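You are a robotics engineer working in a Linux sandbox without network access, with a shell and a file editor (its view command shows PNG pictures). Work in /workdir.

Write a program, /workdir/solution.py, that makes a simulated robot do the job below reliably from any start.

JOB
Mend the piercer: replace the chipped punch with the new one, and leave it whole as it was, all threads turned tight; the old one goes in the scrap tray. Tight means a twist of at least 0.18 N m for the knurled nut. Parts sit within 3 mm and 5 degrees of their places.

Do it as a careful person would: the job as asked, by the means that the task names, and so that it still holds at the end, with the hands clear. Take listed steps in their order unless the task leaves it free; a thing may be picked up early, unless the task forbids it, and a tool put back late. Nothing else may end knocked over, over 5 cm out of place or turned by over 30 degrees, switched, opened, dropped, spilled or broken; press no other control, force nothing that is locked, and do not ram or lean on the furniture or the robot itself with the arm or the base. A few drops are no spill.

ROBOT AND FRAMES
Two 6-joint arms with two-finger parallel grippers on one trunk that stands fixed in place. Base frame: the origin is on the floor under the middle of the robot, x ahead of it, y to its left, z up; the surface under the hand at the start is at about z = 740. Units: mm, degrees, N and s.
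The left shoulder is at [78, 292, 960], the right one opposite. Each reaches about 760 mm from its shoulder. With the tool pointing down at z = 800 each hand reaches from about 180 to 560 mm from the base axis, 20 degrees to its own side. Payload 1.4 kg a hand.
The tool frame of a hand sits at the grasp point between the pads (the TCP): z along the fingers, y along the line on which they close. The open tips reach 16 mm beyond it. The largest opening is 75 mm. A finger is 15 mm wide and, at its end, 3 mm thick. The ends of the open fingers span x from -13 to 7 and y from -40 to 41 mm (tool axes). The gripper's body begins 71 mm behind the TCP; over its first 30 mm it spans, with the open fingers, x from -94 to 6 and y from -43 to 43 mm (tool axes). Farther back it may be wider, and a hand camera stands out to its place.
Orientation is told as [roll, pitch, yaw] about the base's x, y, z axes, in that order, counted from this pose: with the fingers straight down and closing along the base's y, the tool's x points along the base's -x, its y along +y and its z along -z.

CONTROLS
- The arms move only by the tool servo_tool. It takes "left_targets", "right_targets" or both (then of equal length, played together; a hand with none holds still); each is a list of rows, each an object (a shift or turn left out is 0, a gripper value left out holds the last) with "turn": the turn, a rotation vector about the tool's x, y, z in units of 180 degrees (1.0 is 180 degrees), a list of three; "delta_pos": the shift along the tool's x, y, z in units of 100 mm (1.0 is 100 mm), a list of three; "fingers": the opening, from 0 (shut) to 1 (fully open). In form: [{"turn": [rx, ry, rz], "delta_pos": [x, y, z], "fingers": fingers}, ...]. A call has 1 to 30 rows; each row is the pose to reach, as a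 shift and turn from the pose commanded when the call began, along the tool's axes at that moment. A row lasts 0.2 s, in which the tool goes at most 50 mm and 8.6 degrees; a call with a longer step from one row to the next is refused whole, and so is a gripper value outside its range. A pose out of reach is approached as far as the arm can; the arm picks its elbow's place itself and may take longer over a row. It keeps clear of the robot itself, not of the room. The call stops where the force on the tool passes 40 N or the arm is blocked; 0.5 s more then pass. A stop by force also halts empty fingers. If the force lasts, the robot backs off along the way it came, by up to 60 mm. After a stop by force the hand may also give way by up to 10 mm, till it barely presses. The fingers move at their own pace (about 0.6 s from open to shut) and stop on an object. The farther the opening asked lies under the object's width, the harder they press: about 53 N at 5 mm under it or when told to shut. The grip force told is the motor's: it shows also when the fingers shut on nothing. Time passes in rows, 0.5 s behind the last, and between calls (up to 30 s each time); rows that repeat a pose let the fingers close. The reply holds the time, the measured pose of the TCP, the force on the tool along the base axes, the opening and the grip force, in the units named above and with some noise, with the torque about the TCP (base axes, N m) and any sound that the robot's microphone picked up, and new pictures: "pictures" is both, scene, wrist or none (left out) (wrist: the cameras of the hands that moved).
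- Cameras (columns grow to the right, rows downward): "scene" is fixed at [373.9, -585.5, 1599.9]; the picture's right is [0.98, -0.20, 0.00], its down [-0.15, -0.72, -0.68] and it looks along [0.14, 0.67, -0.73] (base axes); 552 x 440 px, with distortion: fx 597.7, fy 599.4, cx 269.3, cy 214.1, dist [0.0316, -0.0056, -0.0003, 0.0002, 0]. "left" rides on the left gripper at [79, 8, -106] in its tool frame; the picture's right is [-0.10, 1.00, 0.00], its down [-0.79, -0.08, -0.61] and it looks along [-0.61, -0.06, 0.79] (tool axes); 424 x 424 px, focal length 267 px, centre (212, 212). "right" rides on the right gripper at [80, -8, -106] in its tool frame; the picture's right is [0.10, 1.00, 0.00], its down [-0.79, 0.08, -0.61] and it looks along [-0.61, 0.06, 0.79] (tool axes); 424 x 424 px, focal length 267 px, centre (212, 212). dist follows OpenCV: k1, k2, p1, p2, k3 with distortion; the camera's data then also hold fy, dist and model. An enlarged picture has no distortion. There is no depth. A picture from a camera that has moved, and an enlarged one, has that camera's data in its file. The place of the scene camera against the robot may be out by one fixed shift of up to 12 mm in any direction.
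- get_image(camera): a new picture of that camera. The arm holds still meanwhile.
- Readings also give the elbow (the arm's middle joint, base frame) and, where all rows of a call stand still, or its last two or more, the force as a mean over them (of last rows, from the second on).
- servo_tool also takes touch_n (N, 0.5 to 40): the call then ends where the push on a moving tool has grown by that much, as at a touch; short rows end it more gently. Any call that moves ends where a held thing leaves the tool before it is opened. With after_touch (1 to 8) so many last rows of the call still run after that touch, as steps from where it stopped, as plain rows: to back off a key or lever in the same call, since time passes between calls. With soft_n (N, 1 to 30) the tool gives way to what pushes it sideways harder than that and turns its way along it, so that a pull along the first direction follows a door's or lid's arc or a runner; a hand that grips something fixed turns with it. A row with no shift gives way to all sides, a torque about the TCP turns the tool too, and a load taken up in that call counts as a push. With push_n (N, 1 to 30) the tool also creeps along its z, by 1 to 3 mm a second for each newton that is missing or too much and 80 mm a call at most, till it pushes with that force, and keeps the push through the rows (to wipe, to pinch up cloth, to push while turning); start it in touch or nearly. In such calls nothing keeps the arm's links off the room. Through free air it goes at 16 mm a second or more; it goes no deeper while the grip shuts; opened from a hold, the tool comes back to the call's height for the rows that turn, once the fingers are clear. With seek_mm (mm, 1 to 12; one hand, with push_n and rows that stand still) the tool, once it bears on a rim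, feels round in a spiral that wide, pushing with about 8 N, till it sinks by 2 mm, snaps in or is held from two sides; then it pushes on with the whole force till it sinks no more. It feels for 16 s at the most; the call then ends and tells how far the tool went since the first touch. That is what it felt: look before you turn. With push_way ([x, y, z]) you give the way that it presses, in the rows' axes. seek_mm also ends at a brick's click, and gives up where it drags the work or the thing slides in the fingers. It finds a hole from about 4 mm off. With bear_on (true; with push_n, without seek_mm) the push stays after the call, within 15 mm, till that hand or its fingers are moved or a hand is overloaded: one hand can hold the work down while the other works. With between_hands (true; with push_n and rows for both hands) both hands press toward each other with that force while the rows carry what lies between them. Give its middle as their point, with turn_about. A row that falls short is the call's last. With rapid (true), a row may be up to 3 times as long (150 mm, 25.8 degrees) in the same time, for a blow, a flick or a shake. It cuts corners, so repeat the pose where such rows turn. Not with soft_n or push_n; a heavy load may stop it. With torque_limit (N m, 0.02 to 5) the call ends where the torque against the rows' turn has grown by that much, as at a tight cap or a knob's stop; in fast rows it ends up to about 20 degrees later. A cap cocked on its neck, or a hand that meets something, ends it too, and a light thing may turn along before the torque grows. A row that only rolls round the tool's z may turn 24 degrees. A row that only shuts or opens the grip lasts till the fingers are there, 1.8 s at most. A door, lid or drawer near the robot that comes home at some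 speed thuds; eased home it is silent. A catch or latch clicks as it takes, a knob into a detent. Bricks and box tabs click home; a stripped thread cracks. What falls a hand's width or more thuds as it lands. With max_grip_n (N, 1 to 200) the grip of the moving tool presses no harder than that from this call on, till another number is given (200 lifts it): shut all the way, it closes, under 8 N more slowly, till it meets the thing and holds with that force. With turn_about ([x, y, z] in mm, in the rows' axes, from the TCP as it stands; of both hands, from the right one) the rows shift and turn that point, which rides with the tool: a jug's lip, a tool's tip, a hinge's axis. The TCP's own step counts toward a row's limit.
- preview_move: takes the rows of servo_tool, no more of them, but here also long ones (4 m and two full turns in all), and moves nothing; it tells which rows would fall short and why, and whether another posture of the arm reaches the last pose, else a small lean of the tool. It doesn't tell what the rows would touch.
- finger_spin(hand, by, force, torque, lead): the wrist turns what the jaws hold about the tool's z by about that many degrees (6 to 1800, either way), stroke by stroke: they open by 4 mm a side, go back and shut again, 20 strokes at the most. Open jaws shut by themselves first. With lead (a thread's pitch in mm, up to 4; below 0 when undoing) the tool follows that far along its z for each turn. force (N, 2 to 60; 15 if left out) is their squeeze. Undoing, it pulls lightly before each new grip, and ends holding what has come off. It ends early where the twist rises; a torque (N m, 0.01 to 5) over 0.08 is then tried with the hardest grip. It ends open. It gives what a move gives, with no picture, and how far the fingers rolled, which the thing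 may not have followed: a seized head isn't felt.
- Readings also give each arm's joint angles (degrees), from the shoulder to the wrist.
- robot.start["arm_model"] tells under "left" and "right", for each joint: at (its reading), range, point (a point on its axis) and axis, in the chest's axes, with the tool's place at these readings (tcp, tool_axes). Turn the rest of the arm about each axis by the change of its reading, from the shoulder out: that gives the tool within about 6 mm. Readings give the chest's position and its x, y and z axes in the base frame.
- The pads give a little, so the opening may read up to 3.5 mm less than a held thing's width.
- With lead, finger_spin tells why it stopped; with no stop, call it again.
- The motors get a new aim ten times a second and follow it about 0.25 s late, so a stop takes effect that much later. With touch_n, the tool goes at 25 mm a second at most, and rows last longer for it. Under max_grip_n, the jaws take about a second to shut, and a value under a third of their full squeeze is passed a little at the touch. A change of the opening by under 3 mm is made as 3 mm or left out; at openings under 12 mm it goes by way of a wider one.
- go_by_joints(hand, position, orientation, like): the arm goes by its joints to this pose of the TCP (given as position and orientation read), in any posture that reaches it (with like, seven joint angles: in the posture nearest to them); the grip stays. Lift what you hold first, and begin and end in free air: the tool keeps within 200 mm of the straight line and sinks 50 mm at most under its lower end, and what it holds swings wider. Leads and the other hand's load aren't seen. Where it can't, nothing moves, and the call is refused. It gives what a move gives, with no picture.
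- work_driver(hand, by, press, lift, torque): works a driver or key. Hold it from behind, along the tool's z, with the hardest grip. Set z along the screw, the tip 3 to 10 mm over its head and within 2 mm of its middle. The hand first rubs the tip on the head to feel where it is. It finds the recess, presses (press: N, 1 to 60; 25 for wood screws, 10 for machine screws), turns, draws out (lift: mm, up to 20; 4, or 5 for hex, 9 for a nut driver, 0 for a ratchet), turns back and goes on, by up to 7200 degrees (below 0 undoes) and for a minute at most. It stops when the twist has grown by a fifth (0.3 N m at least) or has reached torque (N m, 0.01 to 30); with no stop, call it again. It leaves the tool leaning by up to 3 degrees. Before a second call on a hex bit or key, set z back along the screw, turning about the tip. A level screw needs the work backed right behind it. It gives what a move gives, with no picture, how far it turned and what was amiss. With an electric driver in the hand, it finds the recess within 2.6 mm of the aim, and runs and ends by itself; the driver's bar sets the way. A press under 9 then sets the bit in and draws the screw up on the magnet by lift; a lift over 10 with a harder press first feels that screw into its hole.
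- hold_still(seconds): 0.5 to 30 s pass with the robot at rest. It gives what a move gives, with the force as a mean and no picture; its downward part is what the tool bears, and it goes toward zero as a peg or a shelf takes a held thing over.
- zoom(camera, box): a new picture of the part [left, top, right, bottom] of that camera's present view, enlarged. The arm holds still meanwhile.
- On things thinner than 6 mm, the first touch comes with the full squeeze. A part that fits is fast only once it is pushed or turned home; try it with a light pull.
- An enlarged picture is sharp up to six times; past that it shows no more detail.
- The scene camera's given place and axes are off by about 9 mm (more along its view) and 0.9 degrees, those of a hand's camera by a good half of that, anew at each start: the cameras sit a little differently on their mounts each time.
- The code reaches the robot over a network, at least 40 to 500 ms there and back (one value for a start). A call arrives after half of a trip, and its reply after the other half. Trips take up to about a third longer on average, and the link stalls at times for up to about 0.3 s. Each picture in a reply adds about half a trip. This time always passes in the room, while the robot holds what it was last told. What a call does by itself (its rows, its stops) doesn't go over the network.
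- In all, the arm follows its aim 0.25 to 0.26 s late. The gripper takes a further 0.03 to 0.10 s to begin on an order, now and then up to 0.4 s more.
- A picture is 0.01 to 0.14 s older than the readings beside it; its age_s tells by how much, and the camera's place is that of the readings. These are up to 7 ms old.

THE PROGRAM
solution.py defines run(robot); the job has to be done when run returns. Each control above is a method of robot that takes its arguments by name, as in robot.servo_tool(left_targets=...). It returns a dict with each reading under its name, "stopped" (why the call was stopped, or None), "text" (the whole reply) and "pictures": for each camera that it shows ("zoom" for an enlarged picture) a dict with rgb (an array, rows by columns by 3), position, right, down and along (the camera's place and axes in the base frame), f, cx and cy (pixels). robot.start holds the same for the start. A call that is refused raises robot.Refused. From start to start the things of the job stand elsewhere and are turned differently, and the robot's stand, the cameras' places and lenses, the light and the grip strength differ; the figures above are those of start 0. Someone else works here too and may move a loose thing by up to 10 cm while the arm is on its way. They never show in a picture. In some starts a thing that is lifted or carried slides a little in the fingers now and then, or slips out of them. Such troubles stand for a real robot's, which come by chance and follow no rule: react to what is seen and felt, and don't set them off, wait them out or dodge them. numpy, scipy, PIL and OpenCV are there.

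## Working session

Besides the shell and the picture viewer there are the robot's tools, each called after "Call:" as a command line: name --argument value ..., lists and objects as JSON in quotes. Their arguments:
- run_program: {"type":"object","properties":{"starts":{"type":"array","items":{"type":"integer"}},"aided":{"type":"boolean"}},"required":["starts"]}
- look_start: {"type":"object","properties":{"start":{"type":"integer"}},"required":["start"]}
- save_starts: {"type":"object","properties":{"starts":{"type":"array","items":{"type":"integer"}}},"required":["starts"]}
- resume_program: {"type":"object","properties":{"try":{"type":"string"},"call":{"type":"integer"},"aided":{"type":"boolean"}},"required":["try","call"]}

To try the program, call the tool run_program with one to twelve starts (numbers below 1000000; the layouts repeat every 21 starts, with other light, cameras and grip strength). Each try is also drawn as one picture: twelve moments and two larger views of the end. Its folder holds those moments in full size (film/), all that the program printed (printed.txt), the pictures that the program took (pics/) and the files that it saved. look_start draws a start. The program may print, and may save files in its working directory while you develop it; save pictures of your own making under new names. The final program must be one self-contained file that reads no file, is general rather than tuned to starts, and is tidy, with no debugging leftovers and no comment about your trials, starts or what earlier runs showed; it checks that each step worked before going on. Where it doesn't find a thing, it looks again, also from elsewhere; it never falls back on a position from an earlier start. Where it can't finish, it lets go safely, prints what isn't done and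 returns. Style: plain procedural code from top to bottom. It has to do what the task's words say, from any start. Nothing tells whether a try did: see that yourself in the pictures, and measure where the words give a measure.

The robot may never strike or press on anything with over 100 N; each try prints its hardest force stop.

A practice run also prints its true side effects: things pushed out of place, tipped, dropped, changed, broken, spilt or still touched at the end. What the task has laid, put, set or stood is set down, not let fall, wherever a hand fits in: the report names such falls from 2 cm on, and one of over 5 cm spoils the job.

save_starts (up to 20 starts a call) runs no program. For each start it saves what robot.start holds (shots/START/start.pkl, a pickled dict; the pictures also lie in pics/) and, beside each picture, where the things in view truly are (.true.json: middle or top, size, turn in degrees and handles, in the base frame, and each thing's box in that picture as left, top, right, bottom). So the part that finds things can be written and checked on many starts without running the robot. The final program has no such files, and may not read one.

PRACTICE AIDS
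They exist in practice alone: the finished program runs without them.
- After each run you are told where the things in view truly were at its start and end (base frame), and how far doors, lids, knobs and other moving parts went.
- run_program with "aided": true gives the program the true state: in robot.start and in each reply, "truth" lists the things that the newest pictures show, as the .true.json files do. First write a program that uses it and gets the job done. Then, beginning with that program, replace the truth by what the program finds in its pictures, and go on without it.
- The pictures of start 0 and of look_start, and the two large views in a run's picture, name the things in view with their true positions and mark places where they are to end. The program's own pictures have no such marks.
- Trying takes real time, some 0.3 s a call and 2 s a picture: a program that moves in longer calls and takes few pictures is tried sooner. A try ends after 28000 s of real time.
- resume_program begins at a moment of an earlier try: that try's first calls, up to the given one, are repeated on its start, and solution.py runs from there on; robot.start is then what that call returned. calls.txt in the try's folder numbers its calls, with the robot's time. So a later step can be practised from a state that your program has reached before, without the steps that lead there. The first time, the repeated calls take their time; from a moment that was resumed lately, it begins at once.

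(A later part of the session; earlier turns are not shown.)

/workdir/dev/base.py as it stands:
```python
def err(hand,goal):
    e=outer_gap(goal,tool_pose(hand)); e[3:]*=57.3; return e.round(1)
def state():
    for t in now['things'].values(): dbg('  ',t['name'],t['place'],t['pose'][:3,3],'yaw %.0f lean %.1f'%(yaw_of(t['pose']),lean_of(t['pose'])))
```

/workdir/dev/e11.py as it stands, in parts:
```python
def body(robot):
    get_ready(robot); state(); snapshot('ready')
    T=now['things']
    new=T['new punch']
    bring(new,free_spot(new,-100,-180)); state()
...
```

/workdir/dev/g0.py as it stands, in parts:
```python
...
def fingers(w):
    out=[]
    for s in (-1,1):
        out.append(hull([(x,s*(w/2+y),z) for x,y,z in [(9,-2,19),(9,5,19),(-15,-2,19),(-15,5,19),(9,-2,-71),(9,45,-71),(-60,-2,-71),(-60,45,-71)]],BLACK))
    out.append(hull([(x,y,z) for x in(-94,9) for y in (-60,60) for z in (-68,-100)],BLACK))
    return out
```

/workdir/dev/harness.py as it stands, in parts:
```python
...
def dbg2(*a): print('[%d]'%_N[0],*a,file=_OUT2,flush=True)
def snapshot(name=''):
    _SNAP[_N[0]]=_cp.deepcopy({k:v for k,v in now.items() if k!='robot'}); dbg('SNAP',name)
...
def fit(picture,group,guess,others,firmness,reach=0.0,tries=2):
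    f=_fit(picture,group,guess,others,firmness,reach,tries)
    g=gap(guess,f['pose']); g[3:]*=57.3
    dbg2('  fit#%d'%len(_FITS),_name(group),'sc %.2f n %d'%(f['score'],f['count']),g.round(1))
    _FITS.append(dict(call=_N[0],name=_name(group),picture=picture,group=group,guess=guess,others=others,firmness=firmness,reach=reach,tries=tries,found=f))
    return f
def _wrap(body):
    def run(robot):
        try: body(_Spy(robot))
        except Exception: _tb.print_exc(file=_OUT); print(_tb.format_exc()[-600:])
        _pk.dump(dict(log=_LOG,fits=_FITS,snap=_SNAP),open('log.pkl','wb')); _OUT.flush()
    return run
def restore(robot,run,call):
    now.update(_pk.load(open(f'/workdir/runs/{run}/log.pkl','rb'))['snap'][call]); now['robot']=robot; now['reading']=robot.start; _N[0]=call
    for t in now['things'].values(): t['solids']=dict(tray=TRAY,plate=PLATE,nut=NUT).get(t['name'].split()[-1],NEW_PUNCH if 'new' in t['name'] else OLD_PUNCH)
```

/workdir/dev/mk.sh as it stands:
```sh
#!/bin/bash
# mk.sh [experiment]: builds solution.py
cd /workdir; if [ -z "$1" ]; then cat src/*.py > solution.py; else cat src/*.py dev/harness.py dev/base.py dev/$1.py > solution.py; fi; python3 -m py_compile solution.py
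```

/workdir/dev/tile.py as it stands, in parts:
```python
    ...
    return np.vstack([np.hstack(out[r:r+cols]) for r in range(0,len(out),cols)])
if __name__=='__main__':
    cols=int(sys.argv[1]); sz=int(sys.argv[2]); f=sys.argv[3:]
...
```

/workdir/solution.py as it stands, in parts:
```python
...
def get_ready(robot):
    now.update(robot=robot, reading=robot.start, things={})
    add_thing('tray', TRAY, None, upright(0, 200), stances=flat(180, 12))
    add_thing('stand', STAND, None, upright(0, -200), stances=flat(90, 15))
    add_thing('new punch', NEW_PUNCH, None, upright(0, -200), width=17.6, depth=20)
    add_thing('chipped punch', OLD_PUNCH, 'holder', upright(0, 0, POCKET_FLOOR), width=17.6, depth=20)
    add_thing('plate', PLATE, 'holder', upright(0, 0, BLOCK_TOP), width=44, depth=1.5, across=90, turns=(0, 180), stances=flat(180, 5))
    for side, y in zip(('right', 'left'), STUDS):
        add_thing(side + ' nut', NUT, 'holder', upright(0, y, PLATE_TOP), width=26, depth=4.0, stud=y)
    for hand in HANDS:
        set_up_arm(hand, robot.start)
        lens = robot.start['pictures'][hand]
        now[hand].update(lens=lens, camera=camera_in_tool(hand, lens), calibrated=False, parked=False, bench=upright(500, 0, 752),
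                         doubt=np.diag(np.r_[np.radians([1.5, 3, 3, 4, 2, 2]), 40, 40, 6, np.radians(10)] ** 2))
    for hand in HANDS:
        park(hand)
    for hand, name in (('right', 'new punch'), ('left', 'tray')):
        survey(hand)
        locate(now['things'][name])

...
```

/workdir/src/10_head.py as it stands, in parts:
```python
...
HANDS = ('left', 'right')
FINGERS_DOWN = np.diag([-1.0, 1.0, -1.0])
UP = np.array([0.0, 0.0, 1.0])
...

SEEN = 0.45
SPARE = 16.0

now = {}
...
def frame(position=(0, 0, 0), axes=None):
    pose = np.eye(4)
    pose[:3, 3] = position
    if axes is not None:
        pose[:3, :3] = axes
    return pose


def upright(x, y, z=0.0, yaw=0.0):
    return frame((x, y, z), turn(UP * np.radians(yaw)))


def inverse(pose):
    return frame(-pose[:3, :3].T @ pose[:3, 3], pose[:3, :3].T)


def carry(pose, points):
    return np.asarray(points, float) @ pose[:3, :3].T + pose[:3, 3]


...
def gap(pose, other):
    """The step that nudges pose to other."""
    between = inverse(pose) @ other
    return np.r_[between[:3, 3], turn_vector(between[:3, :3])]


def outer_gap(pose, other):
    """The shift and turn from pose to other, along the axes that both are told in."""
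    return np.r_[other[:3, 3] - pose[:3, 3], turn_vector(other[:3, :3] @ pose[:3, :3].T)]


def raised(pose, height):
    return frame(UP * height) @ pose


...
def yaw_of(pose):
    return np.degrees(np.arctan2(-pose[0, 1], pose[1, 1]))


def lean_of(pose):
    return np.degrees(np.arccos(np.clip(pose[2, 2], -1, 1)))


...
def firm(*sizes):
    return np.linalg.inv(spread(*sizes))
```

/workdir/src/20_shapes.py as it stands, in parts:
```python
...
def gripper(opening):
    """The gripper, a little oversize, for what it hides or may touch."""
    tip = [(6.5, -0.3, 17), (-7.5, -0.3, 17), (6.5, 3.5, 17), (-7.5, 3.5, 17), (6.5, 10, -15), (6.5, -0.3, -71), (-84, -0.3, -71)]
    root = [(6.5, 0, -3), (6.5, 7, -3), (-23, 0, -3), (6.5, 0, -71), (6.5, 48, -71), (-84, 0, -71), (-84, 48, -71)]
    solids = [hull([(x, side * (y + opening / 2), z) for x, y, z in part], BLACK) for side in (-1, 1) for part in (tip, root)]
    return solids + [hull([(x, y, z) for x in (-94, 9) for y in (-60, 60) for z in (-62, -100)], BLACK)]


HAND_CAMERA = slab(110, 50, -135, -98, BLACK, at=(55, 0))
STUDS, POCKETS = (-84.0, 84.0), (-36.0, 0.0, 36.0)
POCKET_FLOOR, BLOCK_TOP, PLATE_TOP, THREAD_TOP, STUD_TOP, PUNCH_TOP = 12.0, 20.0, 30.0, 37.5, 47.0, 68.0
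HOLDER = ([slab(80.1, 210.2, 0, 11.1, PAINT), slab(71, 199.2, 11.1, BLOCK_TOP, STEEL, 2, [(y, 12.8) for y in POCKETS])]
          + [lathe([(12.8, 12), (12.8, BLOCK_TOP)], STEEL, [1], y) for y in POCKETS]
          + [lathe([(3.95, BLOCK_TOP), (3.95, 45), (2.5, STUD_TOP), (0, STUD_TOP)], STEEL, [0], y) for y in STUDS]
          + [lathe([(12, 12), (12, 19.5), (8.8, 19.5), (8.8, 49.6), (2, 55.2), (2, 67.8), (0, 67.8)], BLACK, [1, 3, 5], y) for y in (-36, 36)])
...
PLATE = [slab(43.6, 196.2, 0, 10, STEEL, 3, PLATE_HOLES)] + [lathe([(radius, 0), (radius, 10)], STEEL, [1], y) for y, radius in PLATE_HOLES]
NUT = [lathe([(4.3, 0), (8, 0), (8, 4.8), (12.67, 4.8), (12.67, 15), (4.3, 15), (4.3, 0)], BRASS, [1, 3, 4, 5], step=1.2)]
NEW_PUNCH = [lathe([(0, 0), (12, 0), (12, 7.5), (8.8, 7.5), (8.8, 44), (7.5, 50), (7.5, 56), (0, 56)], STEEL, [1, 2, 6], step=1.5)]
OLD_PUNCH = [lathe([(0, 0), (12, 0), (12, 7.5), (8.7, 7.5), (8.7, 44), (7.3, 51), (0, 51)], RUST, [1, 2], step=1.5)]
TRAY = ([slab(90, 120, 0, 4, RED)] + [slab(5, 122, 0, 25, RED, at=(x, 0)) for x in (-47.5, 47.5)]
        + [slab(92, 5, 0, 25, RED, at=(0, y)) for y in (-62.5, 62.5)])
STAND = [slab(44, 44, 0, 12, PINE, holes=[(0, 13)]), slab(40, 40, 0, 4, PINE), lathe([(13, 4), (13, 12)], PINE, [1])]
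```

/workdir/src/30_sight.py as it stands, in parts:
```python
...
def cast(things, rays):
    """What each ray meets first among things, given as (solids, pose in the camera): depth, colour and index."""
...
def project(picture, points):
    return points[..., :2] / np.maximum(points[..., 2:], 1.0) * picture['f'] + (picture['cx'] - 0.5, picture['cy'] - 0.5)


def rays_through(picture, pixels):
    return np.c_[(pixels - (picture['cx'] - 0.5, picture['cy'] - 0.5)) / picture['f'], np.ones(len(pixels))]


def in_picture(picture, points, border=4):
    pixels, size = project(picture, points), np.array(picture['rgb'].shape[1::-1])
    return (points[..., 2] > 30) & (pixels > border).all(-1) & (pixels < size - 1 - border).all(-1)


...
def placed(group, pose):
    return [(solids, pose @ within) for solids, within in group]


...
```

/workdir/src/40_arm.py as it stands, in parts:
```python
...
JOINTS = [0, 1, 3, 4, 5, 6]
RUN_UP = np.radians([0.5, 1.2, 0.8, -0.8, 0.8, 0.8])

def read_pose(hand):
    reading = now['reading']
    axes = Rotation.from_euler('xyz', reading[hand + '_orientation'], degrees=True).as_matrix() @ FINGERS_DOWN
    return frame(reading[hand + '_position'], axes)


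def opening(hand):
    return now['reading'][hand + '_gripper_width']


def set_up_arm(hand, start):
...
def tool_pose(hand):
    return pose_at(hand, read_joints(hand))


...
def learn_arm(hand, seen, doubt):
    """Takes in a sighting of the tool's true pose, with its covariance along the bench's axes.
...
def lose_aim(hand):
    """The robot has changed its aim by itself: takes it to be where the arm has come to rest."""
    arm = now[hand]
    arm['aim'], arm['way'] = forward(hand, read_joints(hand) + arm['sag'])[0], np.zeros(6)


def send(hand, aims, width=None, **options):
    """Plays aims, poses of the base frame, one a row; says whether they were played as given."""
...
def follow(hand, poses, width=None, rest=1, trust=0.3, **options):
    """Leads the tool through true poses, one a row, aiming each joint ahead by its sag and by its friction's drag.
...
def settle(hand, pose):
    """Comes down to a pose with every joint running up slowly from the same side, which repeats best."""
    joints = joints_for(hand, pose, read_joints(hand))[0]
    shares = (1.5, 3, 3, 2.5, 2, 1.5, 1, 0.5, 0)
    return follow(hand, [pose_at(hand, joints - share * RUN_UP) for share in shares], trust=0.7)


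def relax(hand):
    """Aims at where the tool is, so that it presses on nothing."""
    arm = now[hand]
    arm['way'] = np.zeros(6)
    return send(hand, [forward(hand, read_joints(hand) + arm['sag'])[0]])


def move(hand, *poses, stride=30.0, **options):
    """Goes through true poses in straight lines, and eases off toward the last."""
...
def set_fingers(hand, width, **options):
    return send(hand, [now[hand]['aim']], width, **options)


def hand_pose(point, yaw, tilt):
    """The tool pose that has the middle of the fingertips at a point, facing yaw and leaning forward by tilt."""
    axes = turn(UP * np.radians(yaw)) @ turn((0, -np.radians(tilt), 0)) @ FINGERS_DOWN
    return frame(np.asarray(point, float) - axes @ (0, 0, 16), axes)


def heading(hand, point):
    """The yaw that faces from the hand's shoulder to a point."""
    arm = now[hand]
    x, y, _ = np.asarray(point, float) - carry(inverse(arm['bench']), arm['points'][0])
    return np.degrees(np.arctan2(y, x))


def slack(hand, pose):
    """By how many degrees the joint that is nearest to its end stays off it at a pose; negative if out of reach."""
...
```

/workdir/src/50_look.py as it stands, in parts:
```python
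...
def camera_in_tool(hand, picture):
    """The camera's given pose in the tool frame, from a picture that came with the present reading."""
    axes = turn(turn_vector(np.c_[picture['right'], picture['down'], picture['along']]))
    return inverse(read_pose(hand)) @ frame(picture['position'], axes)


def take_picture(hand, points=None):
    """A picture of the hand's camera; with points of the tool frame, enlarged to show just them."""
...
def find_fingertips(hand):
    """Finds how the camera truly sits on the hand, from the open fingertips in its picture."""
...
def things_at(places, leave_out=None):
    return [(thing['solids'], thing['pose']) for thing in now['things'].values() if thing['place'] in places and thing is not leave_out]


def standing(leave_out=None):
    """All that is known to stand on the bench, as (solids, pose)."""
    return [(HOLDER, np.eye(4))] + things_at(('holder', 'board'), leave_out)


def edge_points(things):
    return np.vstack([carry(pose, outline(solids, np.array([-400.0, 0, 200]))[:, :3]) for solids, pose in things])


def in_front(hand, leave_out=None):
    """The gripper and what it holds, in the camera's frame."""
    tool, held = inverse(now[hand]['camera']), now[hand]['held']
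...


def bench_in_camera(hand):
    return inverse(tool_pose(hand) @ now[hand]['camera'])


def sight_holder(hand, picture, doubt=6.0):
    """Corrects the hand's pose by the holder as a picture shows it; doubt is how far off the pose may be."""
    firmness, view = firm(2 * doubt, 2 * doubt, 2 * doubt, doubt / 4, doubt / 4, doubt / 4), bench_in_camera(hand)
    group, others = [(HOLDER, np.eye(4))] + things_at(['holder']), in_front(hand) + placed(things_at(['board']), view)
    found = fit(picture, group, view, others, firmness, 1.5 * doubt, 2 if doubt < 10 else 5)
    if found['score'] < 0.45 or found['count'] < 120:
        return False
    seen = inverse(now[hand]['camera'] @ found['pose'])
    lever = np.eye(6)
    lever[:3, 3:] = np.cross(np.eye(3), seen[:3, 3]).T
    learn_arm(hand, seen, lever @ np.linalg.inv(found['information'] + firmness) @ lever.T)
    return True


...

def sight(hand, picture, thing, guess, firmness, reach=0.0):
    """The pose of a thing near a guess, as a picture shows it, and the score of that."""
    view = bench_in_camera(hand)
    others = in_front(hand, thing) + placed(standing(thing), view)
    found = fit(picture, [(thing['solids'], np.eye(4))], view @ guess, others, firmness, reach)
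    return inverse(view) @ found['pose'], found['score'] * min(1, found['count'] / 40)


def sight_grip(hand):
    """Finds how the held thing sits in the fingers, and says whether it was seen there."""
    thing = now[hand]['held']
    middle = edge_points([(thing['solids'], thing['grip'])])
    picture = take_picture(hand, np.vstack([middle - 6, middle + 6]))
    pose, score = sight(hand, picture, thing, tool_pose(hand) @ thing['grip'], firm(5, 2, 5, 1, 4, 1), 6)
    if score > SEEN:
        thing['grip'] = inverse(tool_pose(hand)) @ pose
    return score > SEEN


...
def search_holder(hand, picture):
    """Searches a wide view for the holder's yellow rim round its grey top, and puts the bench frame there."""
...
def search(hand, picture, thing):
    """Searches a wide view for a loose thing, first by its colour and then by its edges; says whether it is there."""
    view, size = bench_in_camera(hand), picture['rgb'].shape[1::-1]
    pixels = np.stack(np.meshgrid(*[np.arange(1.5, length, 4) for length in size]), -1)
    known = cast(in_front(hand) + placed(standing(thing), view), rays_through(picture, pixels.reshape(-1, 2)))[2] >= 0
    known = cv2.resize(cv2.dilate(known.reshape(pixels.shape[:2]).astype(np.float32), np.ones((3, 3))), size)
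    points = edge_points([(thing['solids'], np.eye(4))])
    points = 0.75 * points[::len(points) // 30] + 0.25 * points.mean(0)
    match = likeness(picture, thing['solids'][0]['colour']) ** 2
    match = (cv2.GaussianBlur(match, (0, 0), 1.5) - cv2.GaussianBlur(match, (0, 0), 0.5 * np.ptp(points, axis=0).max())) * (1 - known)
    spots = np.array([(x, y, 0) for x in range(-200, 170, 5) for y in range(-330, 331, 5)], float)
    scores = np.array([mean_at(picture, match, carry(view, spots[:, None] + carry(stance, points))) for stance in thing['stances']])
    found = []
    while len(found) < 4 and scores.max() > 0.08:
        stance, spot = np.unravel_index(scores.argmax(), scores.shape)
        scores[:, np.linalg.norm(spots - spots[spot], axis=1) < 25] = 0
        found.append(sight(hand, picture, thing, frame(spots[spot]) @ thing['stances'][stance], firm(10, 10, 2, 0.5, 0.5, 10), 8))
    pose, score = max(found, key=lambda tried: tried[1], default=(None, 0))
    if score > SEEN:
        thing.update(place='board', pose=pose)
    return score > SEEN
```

```bash
cd /workdir && python3 - <<'E'
p='src/40_arm.py'; s=open(p).read()
s=s.replace("RUN_UP = np.radians([0.5, 1.2, 0.8, -0.8, 0.8, 0.8])","RUN_UP = np.radians([1.2, 1.5, 1.8, -1.7, 1.5, 1.5])")
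s=s.replace("shares = (1.5, 3, 3, 2.5, 2, 1.5, 1, 0.5, 0)","shares = (0.5, 1, 1, 0.83, 0.67, 0.5, 0.33, 0.17, 0)")
open(p,'w').write(s)

p='src/50_look.py'; s=open(p).read()
a=s.index('def sight_holder'); b=s.index('def sight(')
s=s[:a]+'''def sight_holder(hand, picture, doubt):
    """Corrects the hand's pose by the holder as a picture shows it; doubt is how far off the pose may be."""
    firmness, view = firm(2 * doubt, 2 * doubt, 2 * doubt, doubt / 4, doubt / 4, doubt / 4), bench_in_camera(hand)
    group, others = [(HOLDER, np.eye(4))] + things_at(['holder']), in_front(hand) + placed(things_at(['board']), view)
    found = fit(picture, group, view, others, firmness, 1.5 * doubt, 2 if doubt < 10 else 5)
    if found['score'] < 0.5 or found['count'] < 120:
        return False
    seen = inverse(now[hand]['camera'] @ found['pose'])
    lever = np.eye(6)
    lever[:3, 3:] = np.cross(np.eye(3), seen[:3, 3]).T
    learn_arm(hand, seen, lever @ np.linalg.inv(found['information'] + firmness) @ lever.T)
    now[hand]['seen from'] = read_pose(hand)
    return True


def look(hand):
    """Takes a picture, and corrects the hand's pose if it shows the holder."""
    arm, picture = now[hand], take_picture(hand)
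    since = gap(arm['seen from'], read_pose(hand))
    doubt = min(20, 4 + 0.07 * np.linalg.norm(since[:3]) + 6 * np.linalg.norm(since[3:]))
    arm['sighted'] = sight_holder(hand, picture, doubt) or doubt < 14 and sight_holder(hand, picture, 20)
    return picture


'''+s[b:]
s=s.replace("for x in range(-200, 170, 5) for y in range(-330, 331, 5)]","for x in range(-165, 126, 5) for y in range(-275, 276, 5)]")
s=s.replace('''    if score > SEEN:
        thing.update(place='board', pose=pose)
    return score > SEEN
''','''    dbg('search', thing['name'], score, None if pose is None else pose[:3, 3])
    if score > FOUND:
        thing.update(place='board', pose=pose)
    return score > FOUND
''')
open(p,'w').write(s)
p='src/10_head.py'; s=open(p).read()
s=s.replace("SEEN = 0.45\n","SEEN, FOUND = 0.45, 0.52\n")
open(p,'w').write(s)
E
cat > src/60_reach.py <<'E'
# ---------------------------------------------------------------- getting about

class Stuck(Exception):
    pass


def side_of(hand):
    return 1 if hand == 'left' else -1


def tips(pose):
    return carry(pose, (0, 0, 16))


def level(pose):
    return upright(*pose[:3, 3], yaw_of(pose))


def aloft(hand, pose):
    """The pose, raised till the fingers and their load pass over everything."""
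    held = now[hand]['held']
    lowest = min(tips(pose)[2], edge_points([(held['solids'], pose @ held['grip'])])[:, 2].min() if held else np.inf)
    return raised(pose, max(0.0, PUNCH_TOP + 19 - lowest))


def rise(hand):
    """Lifts the hand straight up till it is clear of everything."""
    goal = aloft(hand, tool_pose(hand))
    for _ in range(3):
        if goal[2, 3] - tool_pose(hand)[2, 3] > 7:
            move(hand, goal, stride=8)
            dbg2('rose', outer_gap(goal, tool_pose(hand)))


def park(hand):
    if not now[hand]['parked']:
        rise(hand)
        move(hand, hand_pose((-190, 330 * side_of(hand), 200), -10 * side_of(hand), 5), stride=40)
    now[hand]['parked'] = True


def travel(hand, pose, width=None):
    """Brings the hand to a place above a pose, with the other hand out of the way."""
    park(HANDS[hand == 'left'])
    now[hand]['parked'] = False
    rise(hand)
    move(hand, aloft(hand, pose), width=width)


def view_pose(hand, x, y):
    """A pose from which the hand's camera sees the board round a spot, past the fingers."""
    facing = heading(hand, (x, y, 0))
    for tilt in range(10, 41, 5):
        slant, pose = np.radians(tilt + 18), hand_pose((0, 0, 0), facing, tilt)
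        eye = carry(upright(x, y, 0, facing), (-320 * np.sin(slant), 0, 320 * np.cos(slant)))
        pose = frame(eye - (pose @ now[hand]['camera'])[:3, 3]) @ pose
        if slack(hand, pose) > 5:
            break
    return pose


def clearance(pose, width, points):
    """How near the gripper and its camera come to points."""
    points = carry(inverse(pose), points[points[:, 2] > tips(pose)[2] - 3])
    return min((points @ solid['planes'][:, :3].T + solid['planes'][:, 3]).max(1).min(initial=99)
               for solid in gripper(width) + [HAND_CAMERA])


def obstacles(thing):
    """The edge points of all that the fingers must not touch when they are round a thing."""
    points = edge_points(standing(thing))
    return points[points[:, 2] > (thing['pose'][2, 3] + 1 if thing['place'] == 'holder' else 0)]


def ease(hand, pose, width, points):
    """How easily the hand takes a pose: 1 is with room to spare for joints and fingers, below 0 not at all."""
    return min(1.0, slack(hand, pose) / 10, slack(hand, raised(pose, 50)) / 5, (clearance(pose, width, points) - 1) / 6)


def easiest(hand, thing, pose, grip):
    """How easily a hand holds a thing at a pose, and that pose turned the best way that the thing's roundness allows."""
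    points, facing = edge_points(standing(thing)), heading(hand, pose[:3, 3])
    points = points[points[:, 2] > pose[2, 3] + 2]
    turns = [pose @ upright(0, 0, 0, yaw) for yaw in thing['turns']]
    aside = [abs((yaw_of(turned @ inverse(grip)) - facing + 180) % 360 - 180) for turned in turns]
    best, chosen = -99.0, pose
    for k in np.argsort(aside):
        if aside[k] < 115 and best < 1 - aside[k] / 400:
            value = ease(hand, turns[k] @ inverse(grip), thing['width'] + SPARE, points) - aside[k] / 400
            best, chosen = (value, turns[k]) if value > best else (best, chosen)
    return best, chosen


def grip_of(thing, tilt, across=0):
    """The pose of a thing in the tool frame, when the hand takes it leaning by tilt."""
    return inverse(hand_pose((0, 0, thing['depth'] + 6 * np.sin(np.radians(tilt))), across, tilt))


def plan_move(thing, target):
    """The best way to take a thing to a target: its ease, the hand, the grip, and the thing's pose as that grip meets it."""
    best = (-999.0, None, None, None)
    for tilt in range(10, 41, 5):
        for hand in HANDS:
            for across in thing['sides']:
                grip = grip_of(thing, tilt, across)
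                here, start = easiest(hand, thing, thing['pose'], grip)
                if here - tilt / 80 > best[0]:
                    value = min(here, easiest(hand, thing, target, grip)[0]) - tilt / 80
                    best = (value, hand, grip, start) if value > best[0] else best
    return best


def free_spot(thing, y):
    """An upright pose for a thing on the near strip of the board, close to y and well clear of all else."""
    others, own = cKDTree(edge_points(standing(thing))[:, :2]), edge_points([(thing['solids'], np.eye(4))])[::3, :2]
    spots = [(a, b) for a in range(-135, -70, 10) for b in range(-240, 241, 10) if abs(b) + own[:, 1].max() < 260]
    return upright(*min(spots, key=lambda spot: np.hypot(spot[0] + 105, spot[1] - y) - 20 * min(35, others.query(own + spot)[0].min())))


E
sed -i '/^def obstacles/,/^$/d' src/60_reach.py && python3 - <<'E'
import re
p='/workdir/src/60_reach.py'; s=open(p).read(); s=s.replace('\n\n\n\n','\n\n\n'); open(p,'w').write(s)
E
cat > src/70_handle.py <<'E'
# ---------------------------------------------------------------- finding things

def survey(hand):
    """Finds the hand's camera on the hand and the holder on the bench, from one place after another."""
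    arm = now[hand]
    for x, y in ((10, 40), (40, 140), (0, -80), (-50, 60)):
        travel(hand, view_pose(hand, x, y * side_of(hand)), 75)
        arm['calibrated'] = arm['calibrated'] or find_fingertips(hand)
        if arm['calibrated'] and search_holder(hand, take_picture(hand)):
            return
    raise Stuck('the %s hand does not see the punch holder' % hand)


def in_view(hand, picture, thing):
    """Whether a picture would show most of a thing, if it stood where it was last seen."""
    view = bench_in_camera(hand)
    points = carry(view, edge_points([(thing['solids'], thing['pose'])])[::5])
    hidden = cast(in_front(hand), rays_through(picture, project(picture, points)))[2] >= 0
    return (in_picture(picture, points) & ~hidden).mean() > 0.8


def confirm(hand, picture, thing, reach):
    """Whether a picture shows a thing about where it should be; if so, its pose is corrected."""
    turning = 0.1 if len(thing['turns']) > 1 else 8
    pose, score = sight(hand, picture, thing, thing['pose'], firm(8, 8, 2, 0.5, 0.5, turning), reach)
    dbg2('confirm', thing['name'], score, pose[:3, 3])
    if score > SEEN:
        thing['pose'] = pose
    return score > SEEN


def review(hand, picture):
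    """Searches a picture for the loose things that are missing, or are no longer where they were."""
    for thing in now['things'].values():
        moved = thing['place'] == 'board' and in_view(hand, picture, thing) and not confirm(hand, picture, thing, 12)
        if moved or not thing['place']:
            search(hand, picture, thing)


def locate(thing):
    """Looks for a thing whose place is not known, from one place after another, and first where it is most likely."""
    spots = [(x, y) for x in (45, -80) for y in (-190, -70, 70, 190)]
    for x, y in sorted(spots, key=lambda spot: np.linalg.norm(thing['pose'][:2, 3] - spot)):
        if thing['place']:
            break
        hand = min(HANDS, key=lambda hand: abs(heading(hand, (x, y, 0))) + 360 * bool(now[hand]['held']))
        travel(hand, view_pose(hand, x, y), 75)
        review(hand, look(hand))
    if not thing['place']:
        raise Stuck('the %s is not to be found' % thing['name'])


# ---------------------------------------------------------------- taking and putting

def holding(hand):
    """Whether the fingers still have their thing; if not, its place is no longer known."""
    thing = now[hand]['held']
    if thing and opening(hand) < thing['width'] - 5:
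        dbg('LOST', thing['name'])
        thing.update(place=None, pose=level(tool_pose(hand) @ thing['grip']))
        now[hand]['held'] = None
    return bool(now[hand]['held'])


def shut_on(hand, thing):
    """Shuts the fingers on a thing that stands between them, and says whether they have it."""
    set_fingers(hand, 0, max_grip_n=200)
    if not -4 < opening(hand) - thing['width'] < 2:
        set_fingers(hand, thing['width'] + SPARE)
        return False
    thing['grip'] = inverse(tool_pose(hand)) @ level(thing['pose'])
    thing['grip'][1, 3] = 0
    thing['place'], now[hand]['held'] = 'hand', thing
    now[hand]['empty sag'] = now[hand]['sag']
    return True


def let_go(hand, place):
    arm = now[hand]
    thing, arm['held'], arm['sag'] = arm['held'], None, arm['empty sag']
    thing.update(place=place, pose=level(tool_pose(hand) @ thing['grip']))
    relax(hand)
    set_fingers(hand, thing['width'] + SPARE)


def reach_for(hand, thing, grip):
    """Brings the open fingers round a thing, looking on the way; says whether the thing is there."""
    travel(hand, level(thing['pose']) @ inverse(grip), thing['width'] + SPARE)
    for reach, height in ((14, thing['height'] - thing['depth'] + 5), (6, 0), (4, 0), (4, 0), (4, 0), (4, 0)):
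        if not confirm(hand, look(hand), thing, reach):
            return False
        goal = raised(level(thing['pose']) @ inverse(grip), height)
        off = outer_gap(goal, tool_pose(hand))
        dbg2('reach', off)
        if height == 0 and np.hypot(*off[:2]) < 2.5 and abs(off[2]) < 2:
            break
        move(hand, goal, stride=8)
    return True


def load_off(hand, target):
    """How far the held thing is from a target."""
    return outer_gap(target, tool_pose(hand) @ now[hand]['held']['grip'])


def lower(hand, target, beyond):
    """Lowers the held thing straight down onto a target, aiming somewhat beyond it."""
    goal = target @ inverse(now[hand]['held']['grip'])
    return follow(hand, [raised(goal, z) for z in np.arange(-beyond, load_off(hand, target)[2], 2.5)[::-1]], trust=0)


def feel_in(hand):
    """Feels round with the held thing till it sinks into its place."""
    down = tool_pose(hand)[:3, :3].T @ -UP
    send(hand, [now[hand]['aim']] * 2, push_n=10, seek_mm=4, push_way=down.tolist())
    lose_aim(hand)


def fit_in(hand, thing, target):
    """Brings the held thing over its place on the holder and fits it there; says whether it is down."""
    hover = raised(target, thing['rim'] - target[2, 3] + 6)
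    for _ in range(6):
        settle(hand, hover @ inverse(thing['grip']))
        look(hand)
        sight_grip(hand)
        off = load_off(hand, hover)
        dbg('hover', off[:3], np.degrees(off[3:]))
        if np.hypot(*off[:2]) < 1.2 and abs(off[2]) < 3:
            break
    snapshot('hover')
    lower(hand, target, 8)
    look(hand)
    sight_grip(hand)
    off = load_off(hand, target)
    dbg('lowered', off[:3], np.degrees(off[3:]), now['reading'][hand + '_force'])
    for _ in range(2):
        if off[2] > 2:
            relax(hand)
            feel_in(hand)
            look(hand)
            sight_grip(hand)
            off = load_off(hand, target)
            dbg('felt', off[:3], np.degrees(off[3:]), now['reading'][hand + '_force'])
    return off[2] < 2


def set_down(hand, thing, target):
    """Lowers the held thing till the board or the tray bears it; says whether it does."""
    move(hand, raised(target, 12) @ inverse(thing['grip']), stride=8)
    for beyond in (10, 20):
        lower(hand, target, beyond)
        dbg('set down', load_off(hand, target)[:3], now['reading'][hand + '_force'])
        if load_off(hand, target)[2] > 5 - beyond:
            return True
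    return False


def put(hand, thing, destination):
    """Takes the held thing to its destination and lets go of it there; says whether it is there."""
    target = easiest(hand, thing, destination(thing), thing['grip'])[1]
    travel(hand, target @ inverse(thing['grip']))
    if not holding(hand):
        return False
    picture = look(hand)
    sight_grip(hand)
    on_holder = destination is on_the_holder
    if not on_holder:
        review(hand, picture)
        if np.linalg.norm(destination(thing)[:2, 3] - target[:2, 3]) > 15:
            return False
    if not (fit_in if on_holder else set_down)(hand, thing, target):
        raise Stuck('not down')
    let_go(hand, 'holder' if on_holder else 'board')
    rise(hand)
    if not confirm(hand, look(hand), thing, 8):
        thing['place'] = None
    dbg('put', thing['name'], thing['place'], thing['pose'][:3, 3])
    return bool(thing['place'])


def on_the_holder(thing):
    return thing['seat']


def on_the_strip(thing):
    return free_spot(thing, thing['aside'])


def in_the_tray(thing):
    locate(now['things']['tray'])
    return upright(*now['things']['tray']['pose'][:2, 3], 4)


def bring(thing, destination):
    """Brings a thing to a destination, by way of the board's near strip if one hand does not reach both ends."""
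    for _ in range(8):
        hand = next((hand for hand in HANDS if now[hand]['held'] is thing), None)
        if not hand:
            locate(thing)
            value, hand, grip, start = plan_move(thing, destination(thing))
            if value < -0.1:
                value, hand, grip, start = plan_move(thing, on_the_strip(thing))
            dbg('plan', thing['name'], round(value, 2), hand, 'tilt', round(lean_of(grip @ frame(axes=FINGERS_DOWN))), 'yaw', round(yaw_of(start @ inverse(grip))))
            thing['pose'] = start
            if not (reach_for(hand, thing, grip) and shut_on(hand, thing)):
                dbg('MISSED', thing['name'], opening(hand))
                thing['place'] = None
                continue
            dbg('took', opening(hand), gap(grip, thing['grip'])[:3])
            snapshot('took')
        direct = easiest(hand, thing, destination(thing), thing['grip'])[0] > 0.1
        if put(hand, thing, destination if direct else on_the_strip) and (direct or destination is on_the_strip):
            snapshot('put ' + thing['name'])
            return
    raise Stuck('the %s could not be brought to its place' % thing['name'])


E
cat > src/80_nuts.py <<'E'
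# ---------------------------------------------------------------- the nuts

def on_stud(nut, yaw, height=0.0):
    return upright(*nut['seat'][:2, 3], nut['pose'][2, 3] + height, yaw)


def plan_strokes(nut):
    """The hand, its grip and the ends of its swing for turning a nut on its stud."""
    points, best = edge_points(standing(nut)), (-np.inf,)
    points = points[points[:, 2] > PLATE_TOP + 2]
    for tilt in range(5, 36, 5):
        for hand in HANDS:
            facing, ends = heading(hand, nut['seat'][:3, 3]), []
            for way in (-10, 10):
                yaw = facing
                while abs(yaw - facing) < 85 and ease(hand, on_stud(nut, yaw + way) @ inverse(grip_of(nut, tilt)), nut['width'] + SPARE, points) > 0.6:
                    yaw += way
                ends.append(yaw)
            best = max(best, (ends[1] - ends[0] - 3 * tilt, hand, tilt, *ends))
    _, hand, tilt, low, high = best
    dbg('strokes', hand, tilt, low, high)
    nut['grip'] = grip_of(nut, tilt)
    return hand, low, high


def swing(hand, nut, start, end, height=0.0, **options):
    """Turns the hand round a nut's stud from one yaw to another."""
    yaws = np.linspace(start, end, 1 + int(np.ceil(abs(end - start) / 7.5)))[1:]
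    return follow(hand, [on_stud(nut, yaw, height) @ inverse(nut['grip']) for yaw in yaws], **options)


def gauge(hand, nut):
    """Measures how high a nut sits on its stud; says whether it is there."""
    guess = on_stud(nut, yaw_of(nut['pose']))
    pose, score = sight(hand, look(hand), nut, guess, firm(0.2, 0.2, 5, 0.5, 0.5, 0.1))
    nut['pose'] = raised(guess, pose[2, 3] - guess[2, 3]) if score > SEEN else guess
    dbg2('gauge', round(nut['pose'][2, 3], 2), round(score, 2), gap(nut['pose'] @ inverse(nut['grip']), tool_pose(hand))[:3])
    return score > SEEN


def unscrew(nut):
    """Turns a nut off its thread and lifts it from the stud."""
    hand, low, high = plan_strokes(nut)
    nut['pose'] = on_stud(nut, low)
    reach_for(hand, nut, nut['grip'])
    for k in range(40):
        if not gauge(hand, nut):
            raise Stuck('nut gone')
        set_fingers(hand, 0, max_grip_n=40)
        swing(hand, nut, low, high, trust=0)
        if nut['pose'][2, 3] > THREAD_TOP - 0.5:
            pose, start = upright(*nut['seat'][:3, 3], high), tool_pose(hand)
            move(hand, raised(pose, 14) @ inverse(nut['grip']), stride=3, trust=0)
            dbg('pulled', k, nut['pose'][2, 3], tool_pose(hand)[2, 3] - start[2, 3])
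            if tool_pose(hand)[2, 3] - start[2, 3] > 7:
                nut['pose'] = tool_pose(hand) @ inverse(start) @ pose
                return shut_on(hand, nut)
            move(hand, pose @ inverse(nut['grip']), stride=5, trust=0)
        set_fingers(hand, nut['width'] + SPARE)
        swing(hand, nut, high, low)
    raise Stuck('the %s does not come off' % nut['name'])


def twist(hand):
    return now['reading'][hand + '_wrist_torque'][2]


def screw_on(nut):
    """Runs a nut down its stud and tightens it."""
    hand, low, high = plan_strokes(nut)
    nut['pose'] = on_stud(nut, high)
    reach_for(hand, nut, nut['grip'])
    seated = False
    for k in range(40):
        if not gauge(hand, nut):
            raise Stuck('nut gone')
        if nut['pose'][2, 3] > PLATE_TOP + 0.35 and not seated:
            set_fingers(hand, 0, max_grip_n=25)
            swing(hand, nut, high, low, -1.0, trust=0)
            dbg2('twist', twist(hand))
            seated = twist(hand) > 0.2 and nut['pose'][2, 3] < PLATE_TOP + 1.5
        else:
            set_fingers(hand, 0, max_grip_n=200)
            twists = []
            for yaw in np.arange(high, low + 5, -6):
                swing(hand, nut, yaw, yaw - 6, trust=0)
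                twists.append(twist(hand))
                if twist(hand) > 0.38:
                    break
            dbg('twists', k, nut['pose'][2, 3], twists)
            if twists[-1] > 0.38:
                set_fingers(hand, nut['width'] + SPARE)
                gauge(hand, nut)
                dbg('tight', nut['pose'][2, 3])
                return
        set_fingers(hand, nut['width'] + SPARE)
        swing(hand, nut, low, high)
    raise Stuck('the %s does not go tight' % nut['name'])


E
cat > src/90_run.py <<'E'
# ---------------------------------------------------------------- the job

def add_thing(name, solids, place, pose, **traits):
    height = edge_points([(solids, np.eye(4))])[:, 2].max()
    now['things'][name] = {'name': name, 'solids': solids, 'place': place, 'pose': pose, 'height': height, 'sides': [0],
                           'turns': range(0, 360, 15), 'stances': [np.eye(4)], **traits}


def flat(span, step):
    return [upright(0, 0, 0, yaw) for yaw in np.arange(-span / 2, span / 2, step)]


def get_ready(robot):
    now.update(robot=robot, reading=robot.start, things={})
    pocket = upright(0, 0, POCKET_FLOOR)
    add_thing('tray', TRAY, None, upright(30, 200), turns=[0], stances=flat(180, 12))
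    add_thing('stand', STAND, None, upright(30, -200), turns=[0], stances=flat(90, 15))
    add_thing('new punch', NEW_PUNCH, None, upright(30, -200), width=17.6, depth=22, seat=pocket, rim=BLOCK_TOP, aside=-150)
    add_thing('chipped punch', OLD_PUNCH, 'holder', pocket, width=17.6, depth=22, aside=150)
    add_thing('plate', PLATE, 'holder', upright(0, 0, BLOCK_TOP), width=44, depth=1.5, seat=upright(0, 0, BLOCK_TOP), rim=PUNCH_TOP,
              aside=0, sides=[-90, 90], turns=[0], stances=flat(180, 5))
    for side, y in zip(('right', 'left'), STUDS):
        add_thing(side + ' nut', NUT, 'holder', upright(0, y, PLATE_TOP), width=26, depth=4.0, seat=upright(0, y, THREAD_TOP), rim=STUD_TOP,
                  aside=1.85 * y)
    for hand in HANDS:
        set_up_arm(hand, robot.start)
        lens = robot.start['pictures'][hand]
        now[hand].update(lens=lens, camera=camera_in_tool(hand, lens), calibrated=False, parked=False, bench=upright(500, 0, 752),
                         doubt=np.diag(np.r_[np.radians([1.5, 3, 3, 4, 2, 2]), 40, 40, 6, np.radians(10)] ** 2))
    for hand, y in zip(HANDS, (190, -190)):
        survey(hand)
        travel(hand, view_pose(hand, 30, y))
        review(hand, look(hand))
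    locate(now['things']['tray'])
    locate(now['things']['new punch'])


def mend():
    things = now['things']
    nuts = [things['right nut'], things['left nut']]
    for nut in nuts:
        unscrew(nut)
        bring(nut, on_the_strip)
    bring(things['plate'], on_the_strip)
    bring(things['chipped punch'], in_the_tray)
    bring(things['new punch'], on_the_holder)
    bring(things['plate'], on_the_holder)
    for nut in nuts[::-1]:
        bring(nut, on_the_holder)
        screw_on(nut)
    for hand in HANDS:
        park(hand)
E
sed -i 's/dict(tray=TRAY,/dict(tray=TRAY,stand=STAND,/' dev/harness.py
cat > dev/e12.py <<'E'
def body(robot):
    get_ready(robot); state(); snapshot('ready')
    T=now['things']
    new=T['new punch']
    bring(new,on_the_strip); state()
run=_wrap(body)
E
cat > dev/full.py <<'E'
def body(robot):
    get_ready(robot); state(); snapshot('ready')
    mend(); state(); print('DONE t=%.0f calls=%d'%(now['reading']['t'],_N[0]))
run=_wrap(body)
E
dev/mk.sh e12
cat > dev/p1.py <<'E'
exec(open('/workdir/dev/lib.py').read())
import time
src=open('/workdir/src/90_run.py').read()
def setup(s):
    class R: start=pickle.load(open(f'/workdir/shots/{s}/start.pkl','rb'))
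    code=src[:src.index("    for hand, y in zip(HANDS, (190")]
    exec(code,globals()); get_ready(R)
    T={t['name']:t for t in json.load(open(f'/workdir/shots/{s}/pics/000_scene.true.json'))['things']}
    h=np.r_[T['retainer plate']['centre'][:2],752]
    for hand in HANDS: now[hand]['bench']=upright(*h)
    for n,m in (('new punch','new punch'),('tray','scrap tray'),('stand','punch stand')):
        if m in T:
            c=T[m].get('centre',T[m].get('top')); now['things'][n].update(place='board',pose=upright(c[0]-h[0],c[1]-h[1],0,T[m]['yaw']+90 if n!='new punch' else 0))
    return h
def dbg(*a): print('   ',*a)
def pl(thing,dest):
    t=time.time(); value,hand,grip,start=plan_move(thing,dest(thing)); tg=easiest(hand,thing,dest(thing),grip)[1]
    print('   %-13s %-13s %.2f %s tilt %.0f yaw %.0f -> %.0f at %s  (%.1fs)'%(thing['name'],dest.__name__,value,hand,lean_of(grip@frame(axes=FINGERS_DOWN)),yaw_of(start@inverse(grip)),yaw_of(tg@inverse(grip)),tg[:2,3],time.time()-t))
    thing.update(pose=tg,place='holder' if dest is on_the_holder else 'board')
if __name__=='__main__':
  for s in map(int,sys.argv[1:]):
    print(s,setup(s)); T=now['things']
    for n in ('right nut','left nut'):
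        plan_strokes(T[n]); pl(T[n],on_the_strip)
    pl(T['plate'],on_the_strip); pl(T['chipped punch'],in_the_tray); pl(T['new punch'],on_the_holder); pl(T['plate'],on_the_holder)
    for n in ('left nut','right nut'): pl(T[n],on_the_holder)
E
python3 dev/p1.py 0 2 18 19
```

```text
0 [501.  70. 752.]
    strokes right 15 -17.02639469273179 92.9736053072682
   right nut     on_the_strip  0.81 right tilt 15 yaw 30 -> 30 at [-105. -160.]  (0.8s)
    strokes left 10 -108.30622954026305 11.693770459736953
   left nut      on_the_strip  0.87 left tilt 10 yaw -15 -> -15 at [-105.  160.]  (2.0s)
   plate         on_the_strip  0.72 left tilt 10 yaw -90 -> -90 at [-105.    0.]  (0.3s)
   chipped punch in_the_tray   0.72 left tilt 10 yaw -90 -> -0 at [ 30. 205.]  (1.2s)
   new punch     on_the_holder 0.60 right tilt 25 yaw 15 -> 60 at [0. 0.]  (3.5s)
   plate         on_the_holder 0.72 left tilt 10 yaw -90 -> -90 at [0. 0.]  (0.1s)
   left nut      on_the_holder 0.87 left tilt 10 yaw -15 -> -15 at [ 0. 84.]  (1.7s)
   right nut     on_the_holder 0.81 right tilt 15 yaw 30 -> 30 at [  0. -84.]  (0.7s)
2 [501. -80. 752.]
    strokes right 10 -72.8607594669792 107.1392405330208
   right nut     on_the_strip  0.86 right tilt 10 yaw 15 -> 15 at [-105. -160.]  (2.5s)
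    strokes left 15 -83.86958374121511 16.13041625878489
   left nut      on_the_strip  0.80 left tilt 15 yaw -30 -> -30 at [-105.  160.]  (0.7s)
   plate         on_the_strip  0.72 right tilt 10 yaw 90 -> 90 at [-105.    0.]  (0.3s)
   chipped punch in_the_tray   0.52 left tilt 30 yaw -75 -> -15 at [ 30. 205.]  (2.7s)
   new punch     on_the_holder 0.69 right tilt 15 yaw -0 -> 75 at [0. 0.]  (3.0s)
   plate         on_the_holder 0.72 right tilt 10 yaw 90 -> 90 at [0. 0.]  (0.2s)
   left nut      on_the_holder 0.80 left tilt 15 yaw -30 -> -30 at [ 0. 84.]  (0.6s)
   right nut     on_the_holder 0.86 right tilt 10 yaw 15 -> 15 at [  0. -84.]  (2.1s)
18 [501.  20. 752.]
    strokes right 10 -11.856048441643185 118.14395155835682
   right nut     on_the_strip  0.86 right tilt 10 yaw 30 -> 30 at [-105. -160.]  (1.5s)
    strokes left 10 -113.99383767236205 66.00616232763795
   left nut      on_the_strip  0.86 left tilt 10 yaw -30 -> -15 at [-105.  160.]  (1.5s)
   plate         on_the_strip  0.67 left tilt 15 yaw -90 -> -90 at [-105.    0.]  (0.3s)
   chipped punch in_the_tray   0.42 left tilt 35 yaw -90 -> -30 at [117. -12.]  (4.6s)
   new punch     on_the_holder 0.69 right tilt 20 yaw 15 -> 60 at [0. 0.]  (2.0s)
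   plate         on_the_holder 0.67 left tilt 15 yaw -90 -> -90 at [0. 0.]  (0.2s)
   left nut      on_the_holder 0.86 left tilt 10 yaw -15 -> -30 at [ 0. 84.]  (0.9s)
   right nut     on_the_holder 0.86 right tilt 10 yaw 30 -> 30 at [  0. -84.]  (0.9s)
19 [551. 120. 752.]
    strokes left 25 -78.28892225362196 21.71107774637803
   right nut     on_the_strip  0.71 left tilt 20 yaw -45 -> -45 at [-105. -160.]  (1.7s)
    strokes left 10 -101.08755219845308 78.91244780154692
   left nut      on_the_strip  0.87 left tilt 10 yaw -15 -> -0 at [-105.  160.]  (2.0s)
   plate         on_the_strip  0.64 left tilt 15 yaw -90 -> -90 at [-105.    0.]  (0.3s)
   chipped punch in_the_tray   0.68 left tilt 15 yaw -75 -> -0 at [ 30. 205.]  (2.3s)
   new punch     on_the_holder 0.39 left tilt 35 yaw -30 -> -90 at [0. 0.]  (4.2s)
   plate         on_the_holder 0.64 left tilt 15 yaw -90 -> -90 at [0. 0.]  (0.2s)
   left nut      on_the_holder 0.87 left tilt 10 yaw -0 -> -15 at [ 0. 84.]  (2.2s)
   right nut     on_the_holder 0.72 left tilt 20 yaw -45 -> -15 at [  0. -84.]  (1.5s)
```

```bash
cd /workdir && dev/mk.sh full
```

```text
(no output)
```

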